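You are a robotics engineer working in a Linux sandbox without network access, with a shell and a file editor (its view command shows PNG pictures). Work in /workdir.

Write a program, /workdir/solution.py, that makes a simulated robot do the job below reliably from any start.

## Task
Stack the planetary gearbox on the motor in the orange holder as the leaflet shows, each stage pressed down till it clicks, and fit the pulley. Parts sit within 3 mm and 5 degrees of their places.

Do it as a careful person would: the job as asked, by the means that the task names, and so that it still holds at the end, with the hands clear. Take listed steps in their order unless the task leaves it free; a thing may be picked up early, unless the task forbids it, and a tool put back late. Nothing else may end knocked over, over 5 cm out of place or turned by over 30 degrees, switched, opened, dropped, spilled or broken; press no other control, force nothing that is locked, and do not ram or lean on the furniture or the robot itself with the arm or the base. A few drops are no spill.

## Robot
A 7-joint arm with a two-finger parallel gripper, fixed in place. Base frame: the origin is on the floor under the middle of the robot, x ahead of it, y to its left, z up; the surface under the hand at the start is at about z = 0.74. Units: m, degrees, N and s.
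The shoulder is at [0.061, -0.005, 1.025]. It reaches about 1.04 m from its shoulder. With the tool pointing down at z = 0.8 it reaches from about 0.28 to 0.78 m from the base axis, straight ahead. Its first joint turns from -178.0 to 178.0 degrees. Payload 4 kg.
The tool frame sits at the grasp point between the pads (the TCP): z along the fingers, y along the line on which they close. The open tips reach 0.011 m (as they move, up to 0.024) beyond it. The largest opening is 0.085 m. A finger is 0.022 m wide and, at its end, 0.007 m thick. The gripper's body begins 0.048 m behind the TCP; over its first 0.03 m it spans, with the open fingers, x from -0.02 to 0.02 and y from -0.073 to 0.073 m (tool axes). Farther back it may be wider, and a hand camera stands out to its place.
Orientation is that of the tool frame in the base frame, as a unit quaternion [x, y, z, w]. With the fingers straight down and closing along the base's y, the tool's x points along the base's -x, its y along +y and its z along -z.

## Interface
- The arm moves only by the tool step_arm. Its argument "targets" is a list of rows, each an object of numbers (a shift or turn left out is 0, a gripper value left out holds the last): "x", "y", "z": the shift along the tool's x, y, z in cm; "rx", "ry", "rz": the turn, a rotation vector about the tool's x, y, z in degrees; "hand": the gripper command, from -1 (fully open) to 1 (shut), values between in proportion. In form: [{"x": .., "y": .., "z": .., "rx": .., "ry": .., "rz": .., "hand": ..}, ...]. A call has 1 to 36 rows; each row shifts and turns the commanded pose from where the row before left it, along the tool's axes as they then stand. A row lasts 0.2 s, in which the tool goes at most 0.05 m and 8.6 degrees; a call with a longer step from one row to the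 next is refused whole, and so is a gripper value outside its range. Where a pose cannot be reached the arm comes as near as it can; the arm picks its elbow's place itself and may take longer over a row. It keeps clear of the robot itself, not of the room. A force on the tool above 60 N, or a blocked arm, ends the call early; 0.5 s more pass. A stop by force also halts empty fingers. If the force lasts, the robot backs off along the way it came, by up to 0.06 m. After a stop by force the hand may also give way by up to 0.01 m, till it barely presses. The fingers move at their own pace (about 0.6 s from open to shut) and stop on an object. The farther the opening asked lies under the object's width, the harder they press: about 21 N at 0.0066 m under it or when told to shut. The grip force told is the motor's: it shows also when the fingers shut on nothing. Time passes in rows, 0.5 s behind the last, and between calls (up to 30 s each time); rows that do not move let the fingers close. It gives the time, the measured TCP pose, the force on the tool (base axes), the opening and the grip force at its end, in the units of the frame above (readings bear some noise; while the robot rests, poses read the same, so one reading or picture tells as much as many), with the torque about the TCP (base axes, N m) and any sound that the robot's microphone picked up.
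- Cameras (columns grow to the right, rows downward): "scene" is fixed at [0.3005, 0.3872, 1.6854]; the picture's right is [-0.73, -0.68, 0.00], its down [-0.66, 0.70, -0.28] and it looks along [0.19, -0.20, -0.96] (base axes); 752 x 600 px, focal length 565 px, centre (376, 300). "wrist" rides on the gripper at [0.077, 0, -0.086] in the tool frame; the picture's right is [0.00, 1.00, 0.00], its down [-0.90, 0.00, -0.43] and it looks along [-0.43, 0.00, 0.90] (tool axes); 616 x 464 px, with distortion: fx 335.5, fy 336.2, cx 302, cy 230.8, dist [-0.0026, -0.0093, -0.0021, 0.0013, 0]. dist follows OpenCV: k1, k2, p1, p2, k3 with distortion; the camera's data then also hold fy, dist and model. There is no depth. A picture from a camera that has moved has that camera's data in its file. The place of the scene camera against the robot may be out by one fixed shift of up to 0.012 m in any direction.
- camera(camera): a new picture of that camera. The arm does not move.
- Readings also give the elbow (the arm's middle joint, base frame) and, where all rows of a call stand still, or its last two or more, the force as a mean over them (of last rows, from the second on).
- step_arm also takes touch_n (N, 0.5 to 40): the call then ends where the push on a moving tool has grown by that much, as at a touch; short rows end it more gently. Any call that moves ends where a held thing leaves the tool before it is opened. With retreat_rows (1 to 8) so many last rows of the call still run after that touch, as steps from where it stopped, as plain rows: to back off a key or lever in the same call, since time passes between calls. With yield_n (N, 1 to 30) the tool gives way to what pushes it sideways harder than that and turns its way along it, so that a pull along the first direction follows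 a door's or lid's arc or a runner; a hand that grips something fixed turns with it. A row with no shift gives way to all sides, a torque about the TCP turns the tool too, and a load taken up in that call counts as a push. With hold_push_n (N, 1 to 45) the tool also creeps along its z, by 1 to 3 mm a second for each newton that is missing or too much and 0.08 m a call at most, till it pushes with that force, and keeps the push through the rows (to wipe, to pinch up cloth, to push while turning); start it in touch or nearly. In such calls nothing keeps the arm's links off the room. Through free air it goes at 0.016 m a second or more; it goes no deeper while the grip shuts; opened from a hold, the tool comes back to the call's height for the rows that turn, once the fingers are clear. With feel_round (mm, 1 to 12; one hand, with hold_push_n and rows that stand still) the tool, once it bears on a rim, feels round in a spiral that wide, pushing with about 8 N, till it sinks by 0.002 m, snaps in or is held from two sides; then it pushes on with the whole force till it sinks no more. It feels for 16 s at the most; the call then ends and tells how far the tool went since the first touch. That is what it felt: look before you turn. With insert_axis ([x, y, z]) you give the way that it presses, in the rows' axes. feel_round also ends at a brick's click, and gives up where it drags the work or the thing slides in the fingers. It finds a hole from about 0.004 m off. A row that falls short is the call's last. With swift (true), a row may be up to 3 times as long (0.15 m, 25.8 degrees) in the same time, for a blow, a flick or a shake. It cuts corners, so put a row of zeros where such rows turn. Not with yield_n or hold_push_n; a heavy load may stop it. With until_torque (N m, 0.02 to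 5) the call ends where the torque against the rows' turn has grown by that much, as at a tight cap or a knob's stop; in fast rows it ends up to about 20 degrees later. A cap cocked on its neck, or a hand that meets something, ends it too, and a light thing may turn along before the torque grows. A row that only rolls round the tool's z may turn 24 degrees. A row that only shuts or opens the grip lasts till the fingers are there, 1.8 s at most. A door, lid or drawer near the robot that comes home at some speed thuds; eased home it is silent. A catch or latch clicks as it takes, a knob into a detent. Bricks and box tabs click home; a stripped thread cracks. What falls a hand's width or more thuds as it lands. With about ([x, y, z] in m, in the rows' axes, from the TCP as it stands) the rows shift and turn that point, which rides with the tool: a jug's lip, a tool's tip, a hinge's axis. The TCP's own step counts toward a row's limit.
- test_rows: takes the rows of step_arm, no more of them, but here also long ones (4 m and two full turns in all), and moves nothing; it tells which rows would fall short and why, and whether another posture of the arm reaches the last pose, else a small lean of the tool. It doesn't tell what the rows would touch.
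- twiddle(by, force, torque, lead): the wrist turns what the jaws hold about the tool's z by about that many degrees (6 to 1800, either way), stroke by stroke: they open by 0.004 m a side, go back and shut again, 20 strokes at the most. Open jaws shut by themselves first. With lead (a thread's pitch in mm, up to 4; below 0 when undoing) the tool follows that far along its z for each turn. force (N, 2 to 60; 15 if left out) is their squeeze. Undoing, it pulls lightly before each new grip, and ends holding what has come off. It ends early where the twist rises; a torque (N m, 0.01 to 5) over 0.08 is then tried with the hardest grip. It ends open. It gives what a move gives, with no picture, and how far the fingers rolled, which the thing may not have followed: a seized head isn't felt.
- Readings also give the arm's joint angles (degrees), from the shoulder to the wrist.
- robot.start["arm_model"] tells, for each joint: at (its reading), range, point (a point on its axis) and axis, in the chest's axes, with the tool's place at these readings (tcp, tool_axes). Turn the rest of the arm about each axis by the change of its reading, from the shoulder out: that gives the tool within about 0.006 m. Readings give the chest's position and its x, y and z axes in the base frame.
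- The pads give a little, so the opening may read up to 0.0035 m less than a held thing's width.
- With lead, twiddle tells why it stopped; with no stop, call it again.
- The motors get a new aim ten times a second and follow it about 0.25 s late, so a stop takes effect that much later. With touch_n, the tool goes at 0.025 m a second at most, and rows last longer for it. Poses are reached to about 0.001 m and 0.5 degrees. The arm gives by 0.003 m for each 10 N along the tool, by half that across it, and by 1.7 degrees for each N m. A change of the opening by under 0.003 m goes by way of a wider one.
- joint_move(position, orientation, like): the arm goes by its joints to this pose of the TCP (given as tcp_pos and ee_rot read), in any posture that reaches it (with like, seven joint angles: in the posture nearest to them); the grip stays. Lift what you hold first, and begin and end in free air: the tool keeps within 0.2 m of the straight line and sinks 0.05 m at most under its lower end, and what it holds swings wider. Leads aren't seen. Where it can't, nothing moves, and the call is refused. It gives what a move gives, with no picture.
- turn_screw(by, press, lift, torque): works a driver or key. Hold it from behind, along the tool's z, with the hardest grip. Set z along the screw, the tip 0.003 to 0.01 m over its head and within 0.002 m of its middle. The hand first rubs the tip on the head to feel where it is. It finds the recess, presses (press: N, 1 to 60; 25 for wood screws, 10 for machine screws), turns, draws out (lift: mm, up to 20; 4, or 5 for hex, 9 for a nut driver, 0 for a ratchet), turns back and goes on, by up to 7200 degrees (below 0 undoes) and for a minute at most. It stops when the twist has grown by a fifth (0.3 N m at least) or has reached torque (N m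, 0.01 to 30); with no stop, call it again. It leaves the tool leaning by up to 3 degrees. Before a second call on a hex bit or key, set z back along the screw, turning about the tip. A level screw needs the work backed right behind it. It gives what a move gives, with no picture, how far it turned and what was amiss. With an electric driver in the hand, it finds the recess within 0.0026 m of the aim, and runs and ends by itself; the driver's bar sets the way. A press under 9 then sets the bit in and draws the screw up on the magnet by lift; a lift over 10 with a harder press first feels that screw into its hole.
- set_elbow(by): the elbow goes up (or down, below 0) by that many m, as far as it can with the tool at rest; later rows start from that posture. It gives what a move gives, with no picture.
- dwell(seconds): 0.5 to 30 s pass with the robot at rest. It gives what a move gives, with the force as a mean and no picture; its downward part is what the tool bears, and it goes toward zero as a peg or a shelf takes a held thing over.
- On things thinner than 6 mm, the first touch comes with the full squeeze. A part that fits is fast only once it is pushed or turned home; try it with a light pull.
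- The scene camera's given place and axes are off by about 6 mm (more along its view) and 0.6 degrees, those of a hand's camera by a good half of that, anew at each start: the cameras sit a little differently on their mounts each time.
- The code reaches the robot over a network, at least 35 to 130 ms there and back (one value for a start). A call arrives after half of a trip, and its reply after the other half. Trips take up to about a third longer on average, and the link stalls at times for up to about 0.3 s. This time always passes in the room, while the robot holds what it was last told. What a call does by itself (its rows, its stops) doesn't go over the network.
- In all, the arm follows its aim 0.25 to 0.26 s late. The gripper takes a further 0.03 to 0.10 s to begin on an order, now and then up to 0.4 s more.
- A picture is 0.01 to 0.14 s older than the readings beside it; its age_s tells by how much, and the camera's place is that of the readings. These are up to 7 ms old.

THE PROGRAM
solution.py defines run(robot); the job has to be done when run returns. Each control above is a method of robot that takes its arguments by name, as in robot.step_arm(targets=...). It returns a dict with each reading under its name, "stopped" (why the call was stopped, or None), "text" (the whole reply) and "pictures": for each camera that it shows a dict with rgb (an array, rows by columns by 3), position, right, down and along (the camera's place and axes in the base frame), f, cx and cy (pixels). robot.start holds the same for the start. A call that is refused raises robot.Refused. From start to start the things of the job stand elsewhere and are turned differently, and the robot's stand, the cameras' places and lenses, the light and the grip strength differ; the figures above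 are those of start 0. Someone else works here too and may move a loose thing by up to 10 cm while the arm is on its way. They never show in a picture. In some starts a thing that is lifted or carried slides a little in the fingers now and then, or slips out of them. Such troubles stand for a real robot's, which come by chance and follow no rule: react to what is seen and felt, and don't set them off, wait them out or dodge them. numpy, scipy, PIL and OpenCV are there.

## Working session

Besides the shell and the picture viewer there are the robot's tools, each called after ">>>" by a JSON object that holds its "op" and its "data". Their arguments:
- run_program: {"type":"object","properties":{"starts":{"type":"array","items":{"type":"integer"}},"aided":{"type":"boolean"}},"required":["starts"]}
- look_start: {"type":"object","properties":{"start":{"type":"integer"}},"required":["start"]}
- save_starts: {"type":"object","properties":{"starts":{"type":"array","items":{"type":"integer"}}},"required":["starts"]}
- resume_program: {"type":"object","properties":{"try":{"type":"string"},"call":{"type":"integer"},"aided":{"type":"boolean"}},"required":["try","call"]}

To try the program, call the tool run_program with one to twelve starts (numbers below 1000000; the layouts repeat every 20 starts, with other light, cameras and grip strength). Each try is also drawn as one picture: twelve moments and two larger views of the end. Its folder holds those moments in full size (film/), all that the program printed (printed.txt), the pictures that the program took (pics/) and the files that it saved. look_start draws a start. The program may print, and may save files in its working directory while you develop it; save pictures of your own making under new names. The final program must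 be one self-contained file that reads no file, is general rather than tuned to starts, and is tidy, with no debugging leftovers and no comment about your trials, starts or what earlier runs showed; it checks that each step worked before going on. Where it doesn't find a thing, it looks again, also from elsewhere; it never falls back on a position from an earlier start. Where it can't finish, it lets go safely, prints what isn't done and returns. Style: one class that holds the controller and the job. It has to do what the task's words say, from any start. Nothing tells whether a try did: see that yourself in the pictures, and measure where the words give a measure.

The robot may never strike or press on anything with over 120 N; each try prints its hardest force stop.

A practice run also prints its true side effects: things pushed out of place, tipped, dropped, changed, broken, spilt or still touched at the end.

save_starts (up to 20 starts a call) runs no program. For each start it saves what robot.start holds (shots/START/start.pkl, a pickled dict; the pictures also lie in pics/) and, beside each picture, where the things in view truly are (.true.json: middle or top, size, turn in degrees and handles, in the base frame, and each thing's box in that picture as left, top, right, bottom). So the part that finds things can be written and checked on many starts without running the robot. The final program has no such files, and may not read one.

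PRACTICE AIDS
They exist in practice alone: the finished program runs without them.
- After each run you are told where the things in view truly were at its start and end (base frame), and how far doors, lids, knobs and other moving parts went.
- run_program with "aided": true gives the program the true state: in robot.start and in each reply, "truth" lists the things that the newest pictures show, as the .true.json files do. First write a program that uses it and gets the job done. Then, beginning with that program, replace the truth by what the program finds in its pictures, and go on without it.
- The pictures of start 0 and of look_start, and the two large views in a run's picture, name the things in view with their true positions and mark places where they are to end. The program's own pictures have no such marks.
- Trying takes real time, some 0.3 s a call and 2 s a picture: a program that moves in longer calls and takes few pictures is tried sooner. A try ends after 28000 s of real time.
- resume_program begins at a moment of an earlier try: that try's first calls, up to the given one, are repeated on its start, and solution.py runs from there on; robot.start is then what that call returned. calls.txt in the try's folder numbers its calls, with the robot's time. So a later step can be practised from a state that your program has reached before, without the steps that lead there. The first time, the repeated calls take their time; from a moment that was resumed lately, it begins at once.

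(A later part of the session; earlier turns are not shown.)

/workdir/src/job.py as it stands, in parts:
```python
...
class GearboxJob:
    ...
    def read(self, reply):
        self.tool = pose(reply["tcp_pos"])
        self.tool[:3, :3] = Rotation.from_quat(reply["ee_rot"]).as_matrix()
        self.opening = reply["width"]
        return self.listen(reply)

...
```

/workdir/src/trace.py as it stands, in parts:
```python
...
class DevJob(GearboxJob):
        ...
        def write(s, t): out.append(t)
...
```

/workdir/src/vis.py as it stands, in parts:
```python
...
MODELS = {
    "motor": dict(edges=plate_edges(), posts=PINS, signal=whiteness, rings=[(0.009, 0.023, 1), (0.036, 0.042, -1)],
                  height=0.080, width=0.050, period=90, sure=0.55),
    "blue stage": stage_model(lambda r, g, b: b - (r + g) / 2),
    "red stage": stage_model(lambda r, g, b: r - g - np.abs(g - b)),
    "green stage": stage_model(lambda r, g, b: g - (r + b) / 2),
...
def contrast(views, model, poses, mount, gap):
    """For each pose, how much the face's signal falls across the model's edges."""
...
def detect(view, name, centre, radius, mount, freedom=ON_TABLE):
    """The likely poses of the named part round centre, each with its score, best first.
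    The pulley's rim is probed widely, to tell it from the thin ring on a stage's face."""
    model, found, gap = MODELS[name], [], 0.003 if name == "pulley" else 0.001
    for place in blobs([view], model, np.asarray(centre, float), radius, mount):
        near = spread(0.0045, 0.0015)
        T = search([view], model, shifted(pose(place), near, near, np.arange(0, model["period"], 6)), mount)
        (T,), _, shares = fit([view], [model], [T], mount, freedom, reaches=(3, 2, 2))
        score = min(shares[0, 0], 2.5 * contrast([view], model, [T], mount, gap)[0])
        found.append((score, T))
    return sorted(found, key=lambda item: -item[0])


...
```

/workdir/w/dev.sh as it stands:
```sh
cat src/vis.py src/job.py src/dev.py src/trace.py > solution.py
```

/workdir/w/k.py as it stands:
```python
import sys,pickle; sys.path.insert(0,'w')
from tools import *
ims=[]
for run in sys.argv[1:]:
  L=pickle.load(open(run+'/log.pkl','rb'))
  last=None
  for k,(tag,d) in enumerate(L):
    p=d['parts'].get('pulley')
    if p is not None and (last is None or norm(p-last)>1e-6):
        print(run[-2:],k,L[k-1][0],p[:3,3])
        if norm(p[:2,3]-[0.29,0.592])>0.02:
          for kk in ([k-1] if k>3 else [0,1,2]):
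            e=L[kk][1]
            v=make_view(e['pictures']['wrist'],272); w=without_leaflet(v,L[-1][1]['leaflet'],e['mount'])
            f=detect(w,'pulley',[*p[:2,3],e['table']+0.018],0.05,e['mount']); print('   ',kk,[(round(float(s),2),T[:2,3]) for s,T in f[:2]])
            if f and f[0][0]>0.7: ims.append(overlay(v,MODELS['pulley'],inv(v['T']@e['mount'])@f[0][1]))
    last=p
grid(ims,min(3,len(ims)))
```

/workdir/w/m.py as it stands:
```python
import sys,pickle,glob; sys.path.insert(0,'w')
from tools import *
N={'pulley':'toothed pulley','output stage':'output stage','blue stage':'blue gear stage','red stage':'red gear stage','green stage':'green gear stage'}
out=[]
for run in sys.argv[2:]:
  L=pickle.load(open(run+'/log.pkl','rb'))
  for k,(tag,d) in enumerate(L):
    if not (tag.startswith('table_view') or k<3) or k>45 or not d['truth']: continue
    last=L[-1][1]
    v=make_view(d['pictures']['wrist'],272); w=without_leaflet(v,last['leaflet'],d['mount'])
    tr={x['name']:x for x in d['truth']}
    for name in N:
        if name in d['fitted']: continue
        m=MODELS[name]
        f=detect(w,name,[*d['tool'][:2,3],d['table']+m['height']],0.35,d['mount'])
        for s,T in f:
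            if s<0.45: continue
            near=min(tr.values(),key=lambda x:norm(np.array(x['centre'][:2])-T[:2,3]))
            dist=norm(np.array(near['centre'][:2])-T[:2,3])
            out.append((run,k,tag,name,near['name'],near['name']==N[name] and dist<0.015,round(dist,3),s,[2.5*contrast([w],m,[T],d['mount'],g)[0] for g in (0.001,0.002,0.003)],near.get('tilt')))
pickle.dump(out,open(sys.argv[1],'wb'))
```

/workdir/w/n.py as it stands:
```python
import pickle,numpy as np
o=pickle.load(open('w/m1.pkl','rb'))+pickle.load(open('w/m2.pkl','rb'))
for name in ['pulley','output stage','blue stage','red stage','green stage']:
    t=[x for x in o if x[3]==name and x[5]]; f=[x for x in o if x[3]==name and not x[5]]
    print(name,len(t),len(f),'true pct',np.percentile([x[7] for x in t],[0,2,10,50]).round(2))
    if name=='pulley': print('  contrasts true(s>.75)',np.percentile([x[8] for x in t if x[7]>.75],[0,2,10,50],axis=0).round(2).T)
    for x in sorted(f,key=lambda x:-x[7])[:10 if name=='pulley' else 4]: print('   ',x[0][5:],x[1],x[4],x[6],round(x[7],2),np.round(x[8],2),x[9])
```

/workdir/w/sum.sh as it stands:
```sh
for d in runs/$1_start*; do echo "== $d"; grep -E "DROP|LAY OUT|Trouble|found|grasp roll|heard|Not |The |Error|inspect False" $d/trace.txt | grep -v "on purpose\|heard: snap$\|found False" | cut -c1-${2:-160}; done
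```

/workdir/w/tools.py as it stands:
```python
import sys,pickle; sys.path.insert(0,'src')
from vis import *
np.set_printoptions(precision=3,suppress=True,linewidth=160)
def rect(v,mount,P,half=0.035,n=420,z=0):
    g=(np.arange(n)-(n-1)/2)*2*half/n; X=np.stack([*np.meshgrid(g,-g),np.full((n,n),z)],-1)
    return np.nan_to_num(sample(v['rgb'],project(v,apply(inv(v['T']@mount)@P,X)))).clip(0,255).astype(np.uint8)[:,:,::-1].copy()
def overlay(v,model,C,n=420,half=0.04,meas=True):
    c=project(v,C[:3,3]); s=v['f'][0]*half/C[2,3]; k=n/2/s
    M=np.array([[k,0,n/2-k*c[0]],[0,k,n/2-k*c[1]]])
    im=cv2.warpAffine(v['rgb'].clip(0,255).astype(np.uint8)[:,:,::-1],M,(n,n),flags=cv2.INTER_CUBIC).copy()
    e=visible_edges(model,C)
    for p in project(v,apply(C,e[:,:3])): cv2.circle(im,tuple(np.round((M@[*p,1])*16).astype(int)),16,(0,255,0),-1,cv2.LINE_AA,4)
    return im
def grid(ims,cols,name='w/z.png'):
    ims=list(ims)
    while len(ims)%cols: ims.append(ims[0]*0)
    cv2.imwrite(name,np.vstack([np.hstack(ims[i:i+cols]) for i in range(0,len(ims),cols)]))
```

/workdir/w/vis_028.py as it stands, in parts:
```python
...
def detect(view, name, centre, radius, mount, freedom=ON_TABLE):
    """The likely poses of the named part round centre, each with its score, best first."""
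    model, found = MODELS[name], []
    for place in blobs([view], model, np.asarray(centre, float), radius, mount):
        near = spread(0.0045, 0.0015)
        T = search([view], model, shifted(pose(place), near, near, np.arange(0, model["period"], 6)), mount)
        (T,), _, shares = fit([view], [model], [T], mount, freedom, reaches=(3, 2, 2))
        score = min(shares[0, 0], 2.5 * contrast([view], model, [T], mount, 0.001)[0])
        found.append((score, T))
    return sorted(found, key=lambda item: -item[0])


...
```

>>> {"op": "run_program", "data": {"starts": [130,131,132,133,134,136,137,138,139,140,141,142], "aided": true}}

```text
start 130: the program ran to its end; ended at 313 s after 195 calls; force stops 0; side effects: none; picture: runs/035_start130/film.png
truly, at the start (base frame, m): toothed pulley middle [0.488, -0.479, 0.749], turned -107.0 degrees; blue gear stage middle [0.17, -0.428, 0.753], turned -109.0 degrees; red gear stage middle [0.379, -0.508, 0.753], turned -97.0 degrees; output stage middle [0.008, -0.411, 0.764], turned 149.0 degrees; arm motor middle [0.26, -0.51, 0.785], turned -180.0 degrees; green gear stage middle [0.385, -0.425, 0.753], turned 172.0 degrees
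truly, at the end (base frame, m): toothed pulley middle [0.26, -0.509, 0.893], turned -121.0 degrees; blue gear stage middle [0.26, -0.509, 0.834], turned 180.0 degrees; red gear stage middle [0.26, -0.509, 0.854], turned 180.0 degrees; output stage middle [0.26, -0.509, 0.885], turned 180.0 degrees; arm motor middle [0.26, -0.509, 0.785], turned 180.0 degrees; planetary gearbox leaflet middle [0.286, -0.694, 0.873], turned -177.0 degrees; green gear stage middle [0.385, -0.425, 0.753], turned 172.0 degrees
misses 4 layouts 0 sounds ['snap', 'snap', 'snap']
Trouble: the blue stage is not where it was
The gearbox is stacked and the pulley is fitted.

start 131: the program ran to its end; ended at 584 s after 310 calls; force stops 0; side effects: none; picture: runs/035_start131/film.png
truly, at the start (base frame, m): toothed pulley middle [0.578, -0.057, 0.749], turned 176.0 degrees; blue gear stage middle [0.426, -0.19, 0.753], turned 6.0 degrees; red gear stage middle [0.398, -0.381, 0.753], turned -16.0 degrees; output stage middle [0.302, -0.476, 0.764], turned -12.0 degrees; arm motor middle [0.509, -0.283, 0.785], turned -135.0 degrees; planetary gearbox leaflet middle [0.623, -0.409, 0.873], turned -140.0 degrees; green gear stage middle [0.537, -0.134, 0.753], turned -143.0 degrees
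truly, at the end (base frame, m): toothed pulley middle [0.51, -0.283, 0.893], turned 105.0 degrees; blue gear stage middle [0.51, -0.283, 0.834], turned -135.0 degrees; red gear stage middle [0.51, -0.283, 0.854], turned 45.0 degrees; output stage middle [0.51, -0.283, 0.885], turned 45.0 degrees; arm motor middle [0.51, -0.283, 0.785], turned -135.0 degrees; planetary gearbox leaflet middle [0.623, -0.409, 0.873], turned -140.0 degrees; green gear stage middle [0.537, -0.134, 0.753], turned -143.0 degrees
misses 7 layouts 2 sounds ['snap', 'snap', 'snap']
Trouble: stopped in row 8: the held thing left the tool; the commanded pose is now the measured one
Trouble: stopped in row 11: the held thing left the tool; the commanded pose is now the measured one
Trouble: stopped in row 9: the held thing left the tool; the commanded pose is now the measured one
The gearbox is stacked and the pulley is fitted.

start 132: the program ran to its end; ended at 318 s after 193 calls; force stops 0; side effects: none; picture: runs/035_start132/film.png
truly, at the start (base frame, m): toothed pulley middle [0.497, -0.17, 0.749], turned 127.0 degrees; blue gear stage middle [0.486, -0.041, 0.753], turned 107.0 degrees; red gear stage middle [0.335, -0.189, 0.753], turned 19.0 degrees; output stage middle [0.285, -0.346, 0.764], turned 124.0 degrees; planetary gearbox leaflet middle [0.47, -0.46, 0.873], turned -136.0 degrees; arm motor middle [0.403, -0.247, 0.785], turned -135.0 degrees
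truly, at the end (base frame, m): toothed pulley middle [0.403, -0.248, 0.893], turned 104.0 degrees; blue gear stage middle [0.403, -0.248, 0.834], turned 45.0 degrees; red gear stage middle [0.403, -0.248, 0.854], turned -135.0 degrees; output stage middle [0.403, -0.248, 0.885], turned -135.0 degrees; arm motor middle [0.403, -0.248, 0.785], turned -135.0 degrees; planetary gearbox leaflet middle [0.47, -0.46, 0.873], turned -136.0 degrees; green gear stage middle [0.431, -0.099, 0.753], turned -143.0 degrees
misses 8 layouts 0 sounds ['snap', 'snap', 'snap']
The gearbox is stacked and the pulley is fitted.

start 133: the program ran to its end; ended at 255 s after 156 calls; force stops 0; side effects: none; picture: runs/035_start133/film.png
truly, at the start (base frame, m): toothed pulley middle [0.658, -0.094, 0.749], turned -68.0 degrees; blue gear stage middle [0.422, -0.413, 0.753], turned 22.0 degrees; red gear stage middle [0.307, -0.433, 0.753], turned -180.0 degrees; output stage middle [0.405, -0.244, 0.764], turned -135.0 degrees; arm motor middle [0.509, -0.283, 0.785], turned -135.0 degrees; planetary gearbox leaflet middle [0.63, -0.427, 0.873], turned -135.0 degrees; green gear stage middle [0.537, -0.134, 0.753], turned -143.0 degrees
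truly, at the end (base frame, m): toothed pulley middle [0.509, -0.283, 0.893], turned -75.0 degrees; blue gear stage middle [0.509, -0.283, 0.834], turned 45.0 degrees; red gear stage middle [0.509, -0.283, 0.854], turned -135.0 degrees; output stage middle [0.509, -0.283, 0.885], turned -135.0 degrees; arm motor middle [0.509, -0.283, 0.785], turned -135.0 degrees; planetary gearbox leaflet middle [0.63, -0.427, 0.873], turned -135.0 degrees; green gear stage middle [0.537, -0.134, 0.753], turned -143.0 degrees
misses 1 layouts 0 sounds ['snap', 'snap', 'snap']
The gearbox is stacked and the pulley is fitted.

start 134: the program ran to its end; ended at 342 s after 211 calls; force stops 0; side effects: none; picture: runs/035_start134/film.png
truly, at the start (base frame, m): toothed pulley middle [0.498, 0.297, 0.749], turned -52.0 degrees; blue gear stage middle [0.562, 0.517, 0.753], turned -119.0 degrees; red gear stage middle [0.523, 0.196, 0.753], turned 67.0 degrees; output stage middle [0.601, 0.042, 0.764], turned 78.0 degrees; arm motor middle [0.61, 0.26, 0.785], turned -90.0 degrees
truly, at the end (base frame, m): toothed pulley middle [0.61, 0.26, 0.893], turned -151.0 degrees; blue gear stage middle [0.61, 0.26, 0.834], turned -91.0 degrees; red gear stage middle [0.61, 0.26, 0.854], turned 89.0 degrees; output stage middle [0.61, 0.26, 0.885], turned 88.0 degrees; arm motor middle [0.61, 0.26, 0.785], turned -91.0 degrees; planetary gearbox leaflet middle [0.8, 0.321, 0.873], turned -92.0 degrees; green gear stage middle [0.525, 0.385, 0.753], turned -98.0 degrees
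misses 2 layouts 0 sounds ['snap', 'snap', 'snap']
Trouble: stopped in row 8: the held thing left the tool; the commanded pose is now the measured one
Trouble: stopped in row 6: the held thing left the tool; the commanded pose is now the measured one
The gearbox is stacked and the pulley is fitted.

start 136: the program ran to its end; ended at 376 s after 209 calls; force stops 0; side effects: none; picture: runs/035_start136/film.png
truly, at the start (base frame, m): toothed pulley middle [0.29, 0.592, 0.749], turned 81.0 degrees; blue gear stage middle [0.307, 0.455, 0.753], turned -147.0 degrees; red gear stage middle [0.504, 0.366, 0.753], turned -152.0 degrees; output stage middle [0.636, 0.379, 0.764], turned -157.0 degrees
truly, at the end (base frame, m): toothed pulley middle [0.49, 0.461, 0.893], turned 0.0 degrees; blue gear stage middle [0.49, 0.46, 0.834], turned -180.0 degrees; red gear stage middle [0.49, 0.46, 0.854], turned 0.0 degrees; output stage middle [0.49, 0.46, 0.885], turned -180.0 degrees; arm motor middle [0.49, 0.46, 0.785], turned 0.0 degrees; green gear stage middle [0.365, 0.375, 0.753], turned -8.0 degrees; planetary gearbox leaflet middle [0.574, 0.614, 0.873], turned 2.0 degrees
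truly, parts that move: driver chuck turns from 0 (shut) to 360 (open) degrees: 0 at the start, 0 to 0 on the way, 0 at the end
misses 5 layouts 0 sounds ['snap', 'snap', 'snap', 'pop', 'snap']
Trouble: stopped in row 8: the held thing left the tool; the commanded pose is now the measured one
Trouble: the pulley is not where it was
The gearbox is stacked and the pulley is fitted.

start 137: the program ran to its end; ended at 466 s after 259 calls; force stops 0; side effects: none; picture: runs/035_start137/film.png
truly, at the start (base frame, m): toothed pulley middle [0.439, 0.424, 0.749], turned -152.0 degrees; blue gear stage middle [0.513, 0.343, 0.753], turned -120.0 degrees; red gear stage middle [0.654, 0.119, 0.753], turned -2.0 degrees; output stage middle [0.524, 0.192, 0.764], turned 8.0 degrees; green gear stage middle [0.453, 0.29, 0.753], turned -53.0 degrees; arm motor middle [0.601, 0.262, 0.785], turned -45.0 degrees
truly, at the end (base frame, m): toothed pulley middle [0.601, 0.261, 0.893], turned -163.0 degrees; blue gear stage middle [0.601, 0.261, 0.834], turned 135.0 degrees; red gear stage middle [0.601, 0.261, 0.854], turned -45.0 degrees; output stage middle [0.601, 0.261, 0.885], turned -45.0 degrees; arm motor middle [0.601, 0.261, 0.785], turned -45.0 degrees; planetary gearbox leaflet middle [0.741, 0.374, 0.873], turned -48.0 degrees; green gear stage middle [0.453, 0.29, 0.753], turned -53.0 degrees
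misses 6 layouts 1 sounds ['snap', 'snap', 'snap', 'thud']
Trouble: stopped in row 12: the held thing left the tool; the commanded pose is now the measured one
Trouble: stopped in row 6: the held thing left the tool; the commanded pose is now the measured one
The gearbox is stacked and the pulley is fitted.

start 138: the program ran to its end; ended at 321 s after 195 calls; force stops 0; side effects: none; picture: runs/035_start138/film.png
truly, at the start (base frame, m): toothed pulley middle [0.551, -0.353, 0.749], turned -80.0 degrees; blue gear stage middle [0.322, -0.342, 0.753], turned -42.0 degrees; red gear stage middle [0.211, -0.483, 0.753], turned -168.0 degrees; output stage middle [0.195, -0.394, 0.764], turned 48.0 degrees; arm motor middle [0.31, -0.46, 0.785], turned -180.0 degrees; green gear stage middle [0.435, -0.375, 0.753], turned 172.0 degrees; planetary gearbox leaflet middle [0.328, -0.648, 0.873], turned -180.0 degrees
truly, at the end (base frame, m): toothed pulley middle [0.31, -0.459, 0.893], turned -119.0 degrees; blue gear stage middle [0.31, -0.459, 0.834], turned -1.0 degrees; red gear stage middle [0.31, -0.459, 0.854], turned -1.0 degrees; output stage middle [0.31, -0.459, 0.885], turned 179.0 degrees; arm motor middle [0.31, -0.459, 0.785], turned 179.0 degrees; planetary gearbox leaflet middle [0.328, -0.648, 0.873], turned -180.0 degrees; green gear stage middle [0.435, -0.375, 0.753], turned 172.0 degrees
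misses 5 layouts 0 sounds ['snap', 'snap', 'snap']
The gearbox is stacked and the pulley is fitted.

start 139: the program ran to its end; ended at 274 s after 165 calls; force stops 0; side effects: none; picture: runs/035_start139/film.png
truly, at the start (base frame, m): toothed pulley middle [0.239, -0.432, 0.749], turned 102.0 degrees; blue gear stage middle [0.489, -0.431, 0.753], turned 150.0 degrees; red gear stage middle [0.117, -0.515, 0.753], turned -138.0 degrees; output stage middle [0.149, -0.389, 0.764], turned -45.0 degrees; arm motor middle [0.26, -0.51, 0.785], turned -180.0 degrees
truly, at the end (base frame, m): toothed pulley middle [0.26, -0.51, 0.893], turned -121.0 degrees; blue gear stage middle [0.26, -0.51, 0.834], turned 180.0 degrees; red gear stage middle [0.26, -0.51, 0.854], turned 180.0 degrees; output stage middle [0.26, -0.51, 0.885], turned -1.0 degrees; arm motor middle [0.26, -0.51, 0.785], turned 180.0 degrees; planetary gearbox leaflet middle [0.208, -0.702, 0.873], turned -180.0 degrees; green gear stage middle [0.385, -0.425, 0.753], turned 172.0 degrees
misses 2 layouts 0 sounds ['snap', 'snap', 'snap']
The gearbox is stacked and the pulley is fitted.

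start 140: the program ran to its end; ended at 292 s after 178 calls; force stops 0; side effects: none; picture: runs/035_start140/film.png
truly, at the start (base frame, m): toothed pulley middle [0.502, 0.463, 0.749], turned -52.0 degrees; blue gear stage middle [0.518, 0.229, 0.753], turned -140.0 degrees; red gear stage middle [0.511, 0.054, 0.753], turned -124.0 degrees; output stage middle [0.592, -0.02, 0.764], turned -177.0 degrees
truly, at the end (base frame, m): toothed pulley middle [0.61, 0.26, 0.893], turned -89.0 degrees; blue gear stage middle [0.61, 0.26, 0.834], turned -91.0 degrees; red gear stage middle [0.61, 0.26, 0.854], turned -91.0 degrees; output stage middle [0.61, 0.26, 0.885], turned -91.0 degrees; arm motor middle [0.61, 0.26, 0.785], turned -91.0 degrees; planetary gearbox leaflet middle [0.791, 0.227, 0.873], turned -90.0 degrees; green gear stage middle [0.525, 0.385, 0.753], turned -98.0 degrees
misses 3 layouts 0 sounds ['snap', 'snap', 'snap']
The gearbox is stacked and the pulley is fitted.

start 141: the program ran to its end; ended at 281 s after 167 calls; force stops 0; side effects: none; picture: runs/035_start141/film.png
truly, at the start (base frame, m): toothed pulley middle [0.562, -0.127, 0.749], turned 158.0 degrees; blue gear stage middle [0.568, 0.013, 0.753], turned 24.0 degrees; red gear stage middle [0.281, -0.257, 0.753], turned -67.0 degrees; output stage middle [0.189, -0.371, 0.764], turned -122.0 degrees; green gear stage middle [0.467, -0.064, 0.753], turned -143.0 degrees; arm motor middle [0.438, -0.212, 0.785], turned -135.0 degrees; planetary gearbox leaflet middle [0.562, -0.337, 0.873], turned -136.0 degrees
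truly, at the end (base frame, m): toothed pulley middle [0.439, -0.212, 0.893], turned 106.0 degrees; blue gear stage middle [0.439, -0.212, 0.834], turned 45.0 degrees; red gear stage middle [0.439, -0.212, 0.854], turned 45.0 degrees; output stage middle [0.439, -0.212, 0.885], turned -134.0 degrees; arm motor middle [0.439, -0.212, 0.785], turned -135.0 degrees; planetary gearbox leaflet middle [0.562, -0.337, 0.873], turned -136.0 degrees; green gear stage middle [0.467, -0.064, 0.753], turned -143.0 degrees
misses 0 layouts 0 sounds ['snap', 'snap', 'snap']
Trouble: stopped in row 9: the held thing left the tool; the commanded pose is now the measured one
The gearbox is stacked and the pulley is fitted.

start 142: the program ran to its end; ended at 279 s after 164 calls; force stops 0; side effects: none; picture: runs/035_start142/film.png
truly, at the start (base frame, m): toothed pulley middle [0.437, -0.513, 0.749], turned -24.0 degrees; blue gear stage middle [0.362, -0.533, 0.753], turned -3.0 degrees; red gear stage middle [0.18, -0.538, 0.753], turned 43.0 degrees; output stage middle [0.083, -0.501, 0.764], turned -151.0 degrees; arm motor middle [0.26, -0.51, 0.785], turned -180.0 degrees; planetary gearbox leaflet middle [0.24, -0.685, 0.873], turned -180.0 degrees
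truly, at the end (base frame, m): toothed pulley middle [0.26, -0.51, 0.893], turned -60.0 degrees; blue gear stage middle [0.26, -0.51, 0.834], turned -1.0 degrees; red gear stage middle [0.26, -0.51, 0.854], turned 179.0 degrees; output stage middle [0.26, -0.51, 0.885], turned 180.0 degrees; arm motor middle [0.26, -0.51, 0.785], turned 179.0 degrees; planetary gearbox leaflet middle [0.24, -0.685, 0.873], turned -180.0 degrees; green gear stage middle [0.385, -0.425, 0.753], turned 172.0 degrees
misses 2 layouts 0 sounds ['snap', 'snap', 'snap']
The gearbox is stacked and the pulley is fitted.
```

```bash
cd /workdir; sed -n '/pick pulley/,$p' runs/035_start136/trace.txt | cut -c1-150; echo; sh w/sum.sh 035 | grep -A14 "131\|137" | cut -c1-150 | head -50
```

```text
153 273.8 pick pulley
Trouble: the pulley is not where it was
156 278.5 RECOVER 0.0583 [307.5 378.9 828.9]
161 288.3 found True pulley [289.25 591.53 757.99] ([0.29, 0.592, 0.749], 81.0, 0)
161 288.3 pick pulley
171 306.1   locate [-0.06  0.39  0.23 -0.    0.    1.31]
171 306.1   take [60.6, 61.9, -19.5, 59.9, 19.5, 61.4, 59.9] [-0.5, 0.3, 0.4]
173 310.2  picked roll 71 force 45 [60.7, 58.2, -20.1, 58.1, 19.0, 66.6, 60.3]
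176 316.8  grip [-2.25 -0.54  8.64] moved [-2.42 -0.6   1.16] [ 1.09 -1.11 -0.5 ]
176 316.8   locate [ 0.07 -0.22 -0.02  0.   -0.    0.55]
176 316.8  present roll 15 [ 0.07 -0.22  0.55]
184 329.5   touch 2.5 True 15.0
184 329.5   miss [ 0.1  -0.76 20.04  0.04  0.15 -0.41] F [-0.33 -2.13  0.6 ]
   [189 t=338.5] heard: pop
189 338.5   touch 2.5 True 4.8
189 338.5   IN   [ 0.32 -0.4   9.78  0.21 -0.06 -0.05] F [ 0.69 -0.41 -0.7 ]
193 341.8   locate [-0.09  0.24 -0.56 -1.68 -0.72 -0.07]
193 341.8  inspect True ([0.491, 0.46, 0.893], 0.0, 0)
196 350.6   touch 2 True 3.9
197 352.5   push 3.5 925.5 [-0.57, -0.51, 3.08]
201 356.1   locate [-0.35  0.77  0.11 -1.88 -0.09  0.32]
201 356.1  inspect True ([0.491, 0.46, 0.893], 0.0, 0)
205 368.4   touch 2 True 3.5
206 370.2   push 5 843.1 [-0.46, -3.55, 1.83]
   [207 t=372.0] heard: snap
207 372.0   push 6 842.0 [-1.05, -5.78, 2.44]
208 374.4 RECOVER 0.0001 [489.9 381.4 883.1]
The gearbox is stacked and the pulley is fitted.

== runs/035_start131
Trouble: stopped in row 8: the held thing left the tool; the commanded pose is now the measured one
 42  82.8 found True blue stage [ 426.58 -190.05  759.24] ([0.428, -0.19, 0.753], 6.0, 0)
Trouble: stopped in row 11: the held thing left the tool; the commanded pose is now the measured one
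 71 150.5 LAY OUT blue stage [ 411.8  -271.76  764.19] 90 ([0.411, -0.273, 0.765], -165.0, 90)
 72 150.5   grasp roll 21 lean 40 -> -30
 97 238.4 LAY OUT blue stage [ 331.04 -510.39  765.95] 31 ([0.333, -0.511, 0.766], -43.0, 39)
 98 238.4   grasp roll 15 lean 0 -> 31
113 288.2 found True blue stage [ 419.55 -187.11  759.21] ([0.421, -0.187, 0.753], 32.0, 0)
Trouble: stopped in row 9: the held thing left the tool; the commanded pose is now the measured one
201 429.0 found True output stage [ 361.76 -425.39  759.26] ([0.363, -0.425, 0.764], 3.0, 0)
The gearbox is stacked and the pulley is fitted.
== runs/035_start132
The gearbox is stacked and the pulley is fitted.
== runs/035_start133
--
 71 131.6 found True red stage [503.54 366.   760.18] ([0.504, 0.366, 0.753], -152.0, 0)
Trouble: stopped in row 8: the held thing left the tool; the commanded pose is now the measured one
 87 164.9 found True red stage [505.64 365.8  760.12] ([0.507, 0.367, 0.753], -154.0, 0)
Trouble: the pulley is not where it was
161 288.3 found True pulley [289.25 591.53 757.99] ([0.29, 0.592, 0.749], 81.0, 0)
   [189 t=338.5] heard: pop
The gearbox is stacked and the pulley is fitted.
== runs/035_start137
   [175 t=290.6] heard: thud
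Trouble: stopped in row 12: the held thing left the tool; the commanded pose is now the measured one
191 334.6 LAY OUT pulley [513.36 241.81 760.2 ] 90 ([0.515, 0.243, 0.761], -45.0, 90)
192 334.6   grasp roll 13 lean 40 -> -30
206 382.3 found True pulley [441.13 420.01 757.34] ([0.441, 0.42, 0.749], -129.0, 0)
Trouble: stopped in row 6: the held thing left the tool; the commanded pose is now the measured one
224 410.2 found True pulley [464.77 394.92 757.34] ([0.465, 0.396, 0.749], -135.0, 0)
The gearbox is stacked and the pulley is fitted.
== runs/035_start138
The gearbox is stacked and the pulley is fitted.
== runs/035_start139
The gearbox is stacked and the pulley is fitted.
== runs/035_start140
The gearbox is stacked and the pulley is fitted.
```

```bash
cd /workdir; python3 w/k.py runs/035_start136
```

```text
36 23 table_view/close_view [0.363 0.375 0.758]
    22 [(0.76, array([0.363, 0.375])), (0.2, array([0.396, 0.386]))]
36 43 table_view/find [0.289 0.592 0.758]
36 44 table_view/close_view [0.289 0.592 0.758]
36 45 table_view/close_view [0.289 0.592 0.758]
```

View /workdir/w/z.png

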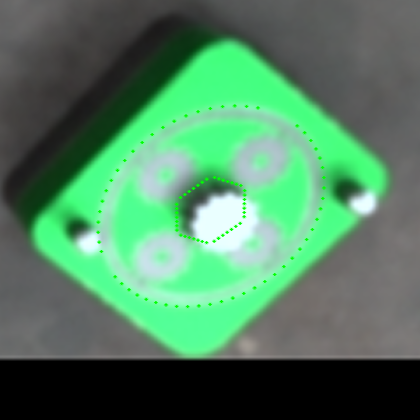

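```bash
cd /workdir; (timeout 560 python3 w/m.py w/m1.pkl runs/033_start* &  timeout 560 python3 w/m.py w/m2.pkl runs/035_start* ; wait); python3 w/n.py
```

```text
pulley 165 39 true pct [0.46 0.64 0.85 0.99]
  contrasts true(s>.75) [[1.02 1.2  1.46 1.96]
 [1.3  1.54 1.76 2.13]
 [1.33 1.57 1.81 2.16]]
    028_start51 18 red gear stage 0.0 0.71 [ 0.9   0.4  -0.34] 0
    027_start35 10 green gear stage 0.003 0.67 [1.   0.91 0.32] 0
    028_start37 25 green gear stage 0.002 0.65 [0.77 0.65 0.17] 0
    028_start41 10 blue gear stage 0.002 0.59 [1.28 1.   0.14] 0
    033_start122 25 output stage 0.007 0.56 [0.6  0.78 0.83] 0
    033_start127 2 output stage 0.01 0.55 [0.56 0.75 0.83] 0
    028_start48 2 output stage 0.007 0.54 [0.55 0.69 0.76] 0
    027_start31 0 output stage 0.005 0.54 [0.54 0.7  0.74] 0
    033_start122 1 output stage 0.011 0.53 [0.6  0.74 0.75] 0
    028_start38 2 output stage 0.012 0.52 [0.58 0.76 0.88] 0
output stage 171 5 true pct [0.54 0.57 0.76 1.  ]
    028_start37 1 arm motor 0.015 0.58 [0.71 0.92 1.03] 0
    028_start37 0 arm motor 0.014 0.49 [0.64 0.88 1.02] 0
    027_start32 19 red gear stage 0.001 0.48 [0.48 0.42 0.58] 0
    033_start123 23 blue gear stage 0.004 0.47 [0.62 0.93 1.08] 0
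blue stage 140 0 true pct [0.49 0.6  0.79 0.88]
red stage 148 0 true pct [0.56 0.7  0.76 0.89]
green stage 118 0 true pct [0.49 0.55 0.61 0.79]Traceback (most recent call last):
  File "/workdir/w/m.py", line 10, in <module>
    v=make_view(d['pictures']['wrist'],272); w=without_leaflet(v,last['leaflet'],d['mount'])
                ~~~~~~~~~~~~~^^^^^^^^^
KeyError: 'wrist'
```

```bash
cd /workdir; sed -i "s/if not (tag.startswith('table_view') or k<3)/if 'wrist' not in d['pictures'] or not (tag.startswith('table_view') or k<4)/" w/m.py; timeout 560 python3 w/m.py w/m2.pkl runs/035_start* ; python3 w/n.py | head -12
```

```text
pulley 142 34 true pct [0.46 0.58 0.85 0.99]
  contrasts true(s>.75) [[1.02 1.19 1.41 1.95]
 [1.3  1.5  1.79 2.14]
 [1.33 1.54 1.89 2.16]]
    035_start136 22 green gear stage 0.002 0.76 [1.16 1.22 0.76] 0
    035_start136 26 green gear stage 0.002 0.71 [1.06 1.15 0.71] 0
    033_start122 25 output stage 0.007 0.56 [0.6  0.78 0.83] 0
    033_start127 2 output stage 0.01 0.55 [0.56 0.75 0.83] 0
    035_start130 13 output stage 0.007 0.54 [0.58 0.73 0.74] 0
    035_start136 25 output stage 0.009 0.54 [0.8  0.97 1.01] 0
    033_start122 1 output stage 0.011 0.53 [0.6  0.74 0.75] 0
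    035_start137 3 output stage 0.01 0.53 [0.57 0.66 0.67] 0
```

```bash
cd /workdir; python3 - <<'E'
p='src/vis.py'; s=open(p).read()
s=s.replace('''    model, found, gap = MODELS[name], [], 0.003 if name == "pulley" else 0.001
''','''    model, found = MODELS[name], []
    gap, gain = (0.003, 1.8) if name == "pulley" else (0.001, 2.5)
''')
s=s.replace("2.5 * contrast([view], model, [T], mount, gap)[0]","gain * contrast([view], model, [T], mount, gap)[0]")
open(p,'w').write(s)
E
grep -n "gain" src/vis.py; sh w/dev.sh
```

```text
5:and looked at again. A part that is moved or slips away is sought anew, and turned upright if need be.
382:    gap, gain = (0.003, 1.8) if name == "pulley" else (0.001, 2.5)
387:        score = min(shares[0, 0], gain * contrast([view], model, [T], mount, gap)[0])
```

>>> {"op": "run_program", "data": {"starts": [143,144,145,146,147,148,149,150,151,152,153,154], "aided": true}}

```text
start 143: the program ran to its end; ended at 404 s after 248 calls; force stops 0; side effects: none; picture: runs/036_start143/film.png
truly, at the start (base frame, m): toothed pulley middle [0.635, -0.188, 0.749], turned -158.0 degrees; blue gear stage middle [0.369, -0.271, 0.753], turned 62.0 degrees; red gear stage middle [0.411, -0.407, 0.753], turned 29.0 degrees; output stage middle [0.296, -0.42, 0.764], turned 59.0 degrees; green gear stage middle [0.502, -0.17, 0.753], turned -143.0 degrees; arm motor middle [0.474, -0.318, 0.785], turned -135.0 degrees
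truly, at the end (base frame, m): toothed pulley middle [0.474, -0.319, 0.893], turned 44.0 degrees; blue gear stage middle [0.474, -0.318, 0.834], turned 44.0 degrees; red gear stage middle [0.474, -0.318, 0.854], turned -135.0 degrees; output stage middle [0.474, -0.318, 0.885], turned 45.0 degrees; arm motor middle [0.474, -0.318, 0.785], turned -136.0 degrees; planetary gearbox leaflet middle [0.652, -0.396, 0.873], turned -134.0 degrees; green gear stage middle [0.502, -0.17, 0.753], turned -143.0 degrees
misses 5 layouts 0 sounds ['snap', 'snap, pop', 'snap', 'snap', 'thud']
Trouble: stopped in row 8: the held thing left the tool; the commanded pose is now the measured one
Trouble: stopped in row 8: the held thing left the tool; the commanded pose is now the measured one
Trouble: stopped in row 12: the held thing left the tool; the commanded pose is now the measured one
The gearbox is stacked and the pulley is fitted.

start 144: the program ran to its end; ended at 480 s after 296 calls; force stops 0; side effects: none; picture: runs/036_start144/film.png
truly, at the start (base frame, m): toothed pulley middle [0.351, -0.447, 0.749], turned 115.0 degrees; blue gear stage middle [0.425, -0.563, 0.753], turned 64.0 degrees; red gear stage middle [0.195, -0.498, 0.753], turned -14.0 degrees; output stage middle [0.058, -0.56, 0.764], turned -41.0 degrees
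truly, at the end (base frame, m): toothed pulley middle [0.31, -0.561, 0.893], turned 119.0 degrees; blue gear stage middle [0.31, -0.561, 0.834], turned -1.0 degrees; red gear stage middle [0.31, -0.561, 0.854], turned -1.0 degrees; output stage middle [0.31, -0.561, 0.885], turned 179.0 degrees; arm motor middle [0.31, -0.561, 0.785], turned 179.0 degrees; green gear stage middle [0.435, -0.475, 0.753], turned 172.0 degrees; planetary gearbox leaflet middle [0.201, -0.72, 0.873], turned -178.0 degrees
misses 13 layouts 0 sounds ['snap', 'snap', 'snap', 'pop', 'snap']
Trouble: stopped in row 2: the held thing left the tool; the commanded pose is now the measured one
Trouble: stopped in row 8: the held thing left the tool; the commanded pose is now the measured one
Trouble: stopped in row 8: the held thing left the tool; the commanded pose is now the measured one
Trouble: stopped in row 9: the held thing left the tool; the commanded pose is now the measured one
The gearbox is stacked and the pulley is fitted.

start 145: the program ran to its end; ended at 459 s after 270 calls; force stops 0; side effects: none; picture: runs/036_start145/film.png
truly, at the start (base frame, m): toothed pulley middle [0.51, -0.151, 0.749], turned 80.0 degrees; blue gear stage middle [0.318, -0.362, 0.753], turned -19.0 degrees; red gear stage middle [0.173, -0.337, 0.753], turned 74.0 degrees; output stage middle [0.284, -0.273, 0.764], turned 88.0 degrees; green gear stage middle [0.431, -0.099, 0.753], turned -143.0 degrees; arm motor middle [0.403, -0.248, 0.785], turned -135.0 degrees
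truly, at the end (base frame, m): toothed pulley middle [0.403, -0.248, 0.893], turned 45.0 degrees; blue gear stage middle [0.403, -0.248, 0.834], turned 45.0 degrees; red gear stage middle [0.403, -0.248, 0.854], turned -135.0 degrees; output stage middle [0.403, -0.248, 0.885], turned -135.0 degrees; arm motor middle [0.403, -0.248, 0.785], turned -135.0 degrees; planetary gearbox leaflet middle [0.522, -0.406, 0.873], turned -136.0 degrees; green gear stage middle [0.431, -0.099, 0.753], turned -143.0 degrees
misses 1 layouts 0 sounds ['thud', 'snap', 'snap', 'snap']
Trouble: stopped in row 7: the held thing left the tool; the commanded pose is now the measured one
Trouble: stopped in row 10: the held thing left the tool; the commanded pose is now the measured one
Trouble: stopped in row 8: the held thing left the tool; the commanded pose is now the measured one
Trouble: stopped in row 8: the held thing left the tool; the commanded pose is now the measured one
Trouble: stopped in row 8: the held thing left the tool; the commanded pose is now the measured one
Trouble: stopped in row 8: the held thing left the tool; the commanded pose is now the measured one
Trouble: stopped in row 7: the held thing left the tool; the commanded pose is now the measured one
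The gearbox is stacked and the pulley is fitted.

start 146: the program ran to its end; ended at 280 s after 168 calls; force stops 0; side effects: none; picture: runs/036_start146/film.png
truly, at the start (base frame, m): toothed pulley middle [0.119, -0.554, 0.749], turned -158.0 degrees; blue gear stage middle [0.415, -0.545, 0.753], turned -12.0 degrees; red gear stage middle [0.168, -0.463, 0.753], turned -74.0 degrees; output stage middle [0.041, -0.509, 0.764], turned -24.0 degrees; arm motor middle [0.21, -0.56, 0.785], turned -180.0 degrees; planetary gearbox leaflet middle [0.16, -0.734, 0.873], turned -177.0 degrees; green gear stage middle [0.335, -0.475, 0.753], turned 172.0 degrees
truly, at the end (base frame, m): toothed pulley middle [0.21, -0.56, 0.893], turned 179.0 degrees; blue gear stage middle [0.211, -0.56, 0.834], turned 0.0 degrees; red gear stage middle [0.211, -0.56, 0.854], turned 0.0 degrees; output stage middle [0.211, -0.56, 0.885], turned 0.0 degrees; arm motor middle [0.211, -0.56, 0.785], turned 180.0 degrees; planetary gearbox leaflet middle [0.16, -0.734, 0.873], turned -177.0 degrees; green gear stage middle [0.335, -0.475, 0.753], turned 172.0 degrees
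misses 4 layouts 0 sounds ['snap', 'snap', 'snap']
The gearbox is stacked and the pulley is fitted.

start 147: the program ran to its end; ended at 284 s after 177 calls; force stops 0; side effects: none; picture: runs/036_start147/film.png
truly, at the start (base frame, m): toothed pulley middle [0.354, 0.4, 0.749], turned -164.0 degrees; blue gear stage middle [0.507, 0.419, 0.753], turned 140.0 degrees; red gear stage middle [0.578, 0.168, 0.753], turned -12.0 degrees; output stage middle [0.69, 0.213, 0.764], turned 179.0 degrees; green gear stage middle [0.453, 0.361, 0.753], turned -53.0 degrees; arm motor middle [0.601, 0.332, 0.785], turned -45.0 degrees
truly, at the end (base frame, m): toothed pulley middle [0.601, 0.333, 0.893], turned -168.0 degrees; blue gear stage middle [0.601, 0.333, 0.834], turned 134.0 degrees; red gear stage middle [0.601, 0.333, 0.854], turned -46.0 degrees; output stage middle [0.601, 0.333, 0.885], turned 134.0 degrees; arm motor middle [0.601, 0.333, 0.785], turned -46.0 degrees; planetary gearbox leaflet middle [0.681, 0.505, 0.873], turned -46.0 degrees; green gear stage middle [0.453, 0.361, 0.753], turned -53.0 degrees
misses 4 layouts 0 sounds ['snap', 'snap', 'snap']
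Trouble: the red stage is not where it was
The gearbox is stacked and the pulley is fitted.

start 148: the program ran to its end; ended at 261 s after 164 calls; force stops 0; side effects: none; picture: runs/036_start148/film.png
truly, at the start (base frame, m): toothed pulley middle [0.538, 0.212, 0.749], turned -166.0 degrees; blue gear stage middle [0.334, 0.428, 0.753], turned -117.0 degrees; red gear stage middle [0.579, 0.134, 0.753], turned 54.0 degrees; output stage middle [0.734, 0.167, 0.764], turned -119.0 degrees; arm motor middle [0.53, 0.332, 0.785], turned -45.0 degrees; green gear stage middle [0.382, 0.361, 0.753], turned -53.0 degrees; planetary gearbox leaflet middle [0.59, 0.491, 0.873], turned -46.0 degrees
truly, at the end (base frame, m): toothed pulley middle [0.53, 0.333, 0.893], turned -105.0 degrees; blue gear stage middle [0.53, 0.333, 0.834], turned -45.0 degrees; red gear stage middle [0.53, 0.333, 0.854], turned -45.0 degrees; output stage middle [0.53, 0.333, 0.885], turned -45.0 degrees; arm motor middle [0.53, 0.333, 0.785], turned -45.0 degrees; planetary gearbox leaflet middle [0.59, 0.491, 0.873], turned -46.0 degrees; green gear stage middle [0.382, 0.361, 0.753], turned -53.0 degrees
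truly, parts that move: wood screw turns from 0 (shut) to 3240 (open) degrees: 0 at the start, 0 to 0 on the way, 0 at the end
misses 3 layouts 0 sounds ['snap', 'snap', 'snap']
The gearbox is stacked and the pulley is fitted.

start 149: the program ran to its end; ended at 282 s after 170 calls; force stops 0; side effects: none; picture: runs/036_start149/film.png
truly, at the start (base frame, m): toothed pulley middle [0.38, -0.153, 0.749], turned -84.0 degrees; blue gear stage middle [0.477, -0.033, 0.753], turned -81.0 degrees; red gear stage middle [0.241, -0.313, 0.753], turned -116.0 degrees; output stage middle [0.32, -0.354, 0.764], turned -118.0 degrees; arm motor middle [0.403, -0.248, 0.785], turned -135.0 degrees; planetary gearbox leaflet middle [0.52, -0.38, 0.873], turned -134.0 degrees; green gear stage middle [0.431, -0.099, 0.753], turned -143.0 degrees
truly, at the end (base frame, m): toothed pulley middle [0.403, -0.248, 0.893], turned 164.0 degrees; blue gear stage middle [0.403, -0.248, 0.834], turned -135.0 degrees; red gear stage middle [0.403, -0.248, 0.854], turned -135.0 degrees; output stage middle [0.403, -0.248, 0.885], turned 45.0 degrees; arm motor middle [0.403, -0.248, 0.785], turned -136.0 degrees; planetary gearbox leaflet middle [0.52, -0.38, 0.873], turned -134.0 degrees; green gear stage middle [0.431, -0.099, 0.753], turned -143.0 degrees
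misses 2 layouts 0 sounds ['snap', 'snap', 'snap']
The gearbox is stacked and the pulley is fitted.

start 150: the program ran to its end; ended at 352 s after 220 calls; force stops 0; side effects: none; picture: runs/036_start150/film.png
truly, at the start (base frame, m): toothed pulley middle [0.488, -0.479, 0.749], turned -107.0 degrees; blue gear stage middle [0.17, -0.428, 0.753], turned -109.0 degrees; red gear stage middle [0.379, -0.508, 0.753], turned -97.0 degrees; output stage middle [0.008, -0.411, 0.764], turned 149.0 degrees; arm motor middle [0.26, -0.51, 0.785], turned -180.0 degrees
truly, at the end (base frame, m): toothed pulley middle [0.26, -0.51, 0.893], turned -121.0 degrees; blue gear stage middle [0.26, -0.51, 0.834], turned 0.0 degrees; red gear stage middle [0.26, -0.51, 0.854], turned 179.0 degrees; output stage middle [0.26, -0.51, 0.885], turned 179.0 degrees; arm motor middle [0.26, -0.51, 0.785], turned 180.0 degrees; planetary gearbox leaflet middle [0.286, -0.694, 0.873], turned -177.0 degrees; green gear stage middle [0.385, -0.425, 0.753], turned 172.0 degrees
misses 4 layouts 0 sounds ['snap', 'snap', 'snap']
Trouble: stopped in row 5: the held thing left the tool; the commanded pose is now the measured one
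Trouble: the blue stage is not where it was
Trouble: stopped in row 8: the held thing left the tool; the commanded pose is now the measured one
The gearbox is stacked and the pulley is fitted.

start 151: the program ran to its end; ended at 286 s after 171 calls; force stops 0; side effects: none; picture: runs/036_start151/film.png
truly, at the start (base frame, m): toothed pulley middle [0.578, -0.057, 0.749], turned 176.0 degrees; blue gear stage middle [0.426, -0.19, 0.753], turned 6.0 degrees; red gear stage middle [0.398, -0.381, 0.753], turned -16.0 degrees; output stage middle [0.302, -0.476, 0.764], turned -12.0 degrees; green gear stage middle [0.537, -0.134, 0.753], turned -143.0 degrees; arm motor middle [0.509, -0.283, 0.785], turned -135.0 degrees
truly, at the end (base frame, m): toothed pulley middle [0.509, -0.283, 0.893], turned 105.0 degrees; blue gear stage middle [0.509, -0.283, 0.834], turned 45.0 degrees; red gear stage middle [0.509, -0.283, 0.854], turned 45.0 degrees; output stage middle [0.509, -0.283, 0.885], turned 45.0 degrees; arm motor middle [0.509, -0.283, 0.785], turned -135.0 degrees; planetary gearbox leaflet middle [0.623, -0.409, 0.873], turned -140.0 degrees; green gear stage middle [0.537, -0.134, 0.753], turned -143.0 degrees
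misses 1 layouts 0 sounds ['snap', 'snap', 'snap']
Trouble: the blue stage is not where it was
The gearbox is stacked and the pulley is fitted.

start 152: the program ran to its end; ended at 264 s after 157 calls; force stops 0; side effects: none; picture: runs/036_start152/film.png
truly, at the start (base frame, m): toothed pulley middle [0.497, -0.17, 0.749], turned 127.0 degrees; blue gear stage middle [0.486, -0.041, 0.753], turned 107.0 degrees; red gear stage middle [0.335, -0.189, 0.753], turned 19.0 degrees; output stage middle [0.285, -0.346, 0.764], turned 124.0 degrees; arm motor middle [0.403, -0.247, 0.785], turned -135.0 degrees; green gear stage middle [0.431, -0.099, 0.753], turned -143.0 degrees; planetary gearbox leaflet middle [0.47, -0.46, 0.873], turned -136.0 degrees
truly, at the end (base frame, m): toothed pulley middle [0.403, -0.248, 0.893], turned 105.0 degrees; blue gear stage middle [0.403, -0.248, 0.834], turned 45.0 degrees; red gear stage middle [0.403, -0.248, 0.854], turned -135.0 degrees; output stage middle [0.403, -0.248, 0.885], turned -136.0 degrees; arm motor middle [0.403, -0.248, 0.785], turned -135.0 degrees; planetary gearbox leaflet middle [0.47, -0.46, 0.873], turned -136.0 degrees; green gear stage middle [0.431, -0.099, 0.753], turned -143.0 degrees
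misses 1 layouts 0 sounds ['snap', 'snap', 'snap']
The gearbox is stacked and the pulley is fitted.

start 153: the program ran to its end; ended at 280 s after 168 calls; force stops 0; side effects: none; picture: runs/036_start153/film.png
truly, at the start (base frame, m): toothed pulley middle [0.658, -0.094, 0.749], turned -68.0 degrees; blue gear stage middle [0.422, -0.413, 0.753], turned 22.0 degrees; red gear stage middle [0.307, -0.433, 0.753], turned -180.0 degrees; output stage middle [0.405, -0.244, 0.764], turned -135.0 degrees; arm motor middle [0.509, -0.283, 0.785], turned -135.0 degrees; planetary gearbox leaflet middle [0.63, -0.427, 0.873], turned -135.0 degrees; green gear stage middle [0.537, -0.134, 0.753], turned -143.0 degrees
truly, at the end (base frame, m): toothed pulley middle [0.51, -0.283, 0.893], turned -76.0 degrees; blue gear stage middle [0.509, -0.283, 0.834], turned 45.0 degrees; red gear stage middle [0.509, -0.283, 0.854], turned -136.0 degrees; output stage middle [0.509, -0.283, 0.885], turned -136.0 degrees; arm motor middle [0.509, -0.283, 0.785], turned -136.0 degrees; planetary gearbox leaflet middle [0.63, -0.427, 0.873], turned -135.0 degrees; green gear stage middle [0.537, -0.134, 0.753], turned -143.0 degrees
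misses 3 layouts 0 sounds ['snap', 'snap', 'snap']
The gearbox is stacked and the pulley is fitted.

start 154: the program ran to its end; ended at 308 s after 187 calls; force stops 0; side effects: none; picture: runs/036_start154/film.png
truly, at the start (base frame, m): toothed pulley middle [0.498, 0.297, 0.749], turned -52.0 degrees; blue gear stage middle [0.562, 0.517, 0.753], turned -119.0 degrees; red gear stage middle [0.523, 0.196, 0.753], turned 67.0 degrees; output stage middle [0.601, 0.042, 0.764], turned 78.0 degrees; arm motor middle [0.61, 0.26, 0.785], turned -90.0 degrees
truly, at the end (base frame, m): toothed pulley middle [0.61, 0.26, 0.893], turned -150.0 degrees; blue gear stage middle [0.61, 0.26, 0.834], turned -90.0 degrees; red gear stage middle [0.61, 0.26, 0.854], turned 90.0 degrees; output stage middle [0.61, 0.26, 0.885], turned 90.0 degrees; arm motor middle [0.61, 0.26, 0.785], turned -90.0 degrees; planetary gearbox leaflet middle [0.8, 0.321, 0.873], turned -92.0 degrees; green gear stage middle [0.525, 0.385, 0.753], turned -98.0 degrees
misses 4 layouts 0 sounds ['snap', 'snap', 'snap']
Trouble: the red stage is not where it was
The gearbox is stacked and the pulley is fitted.
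```

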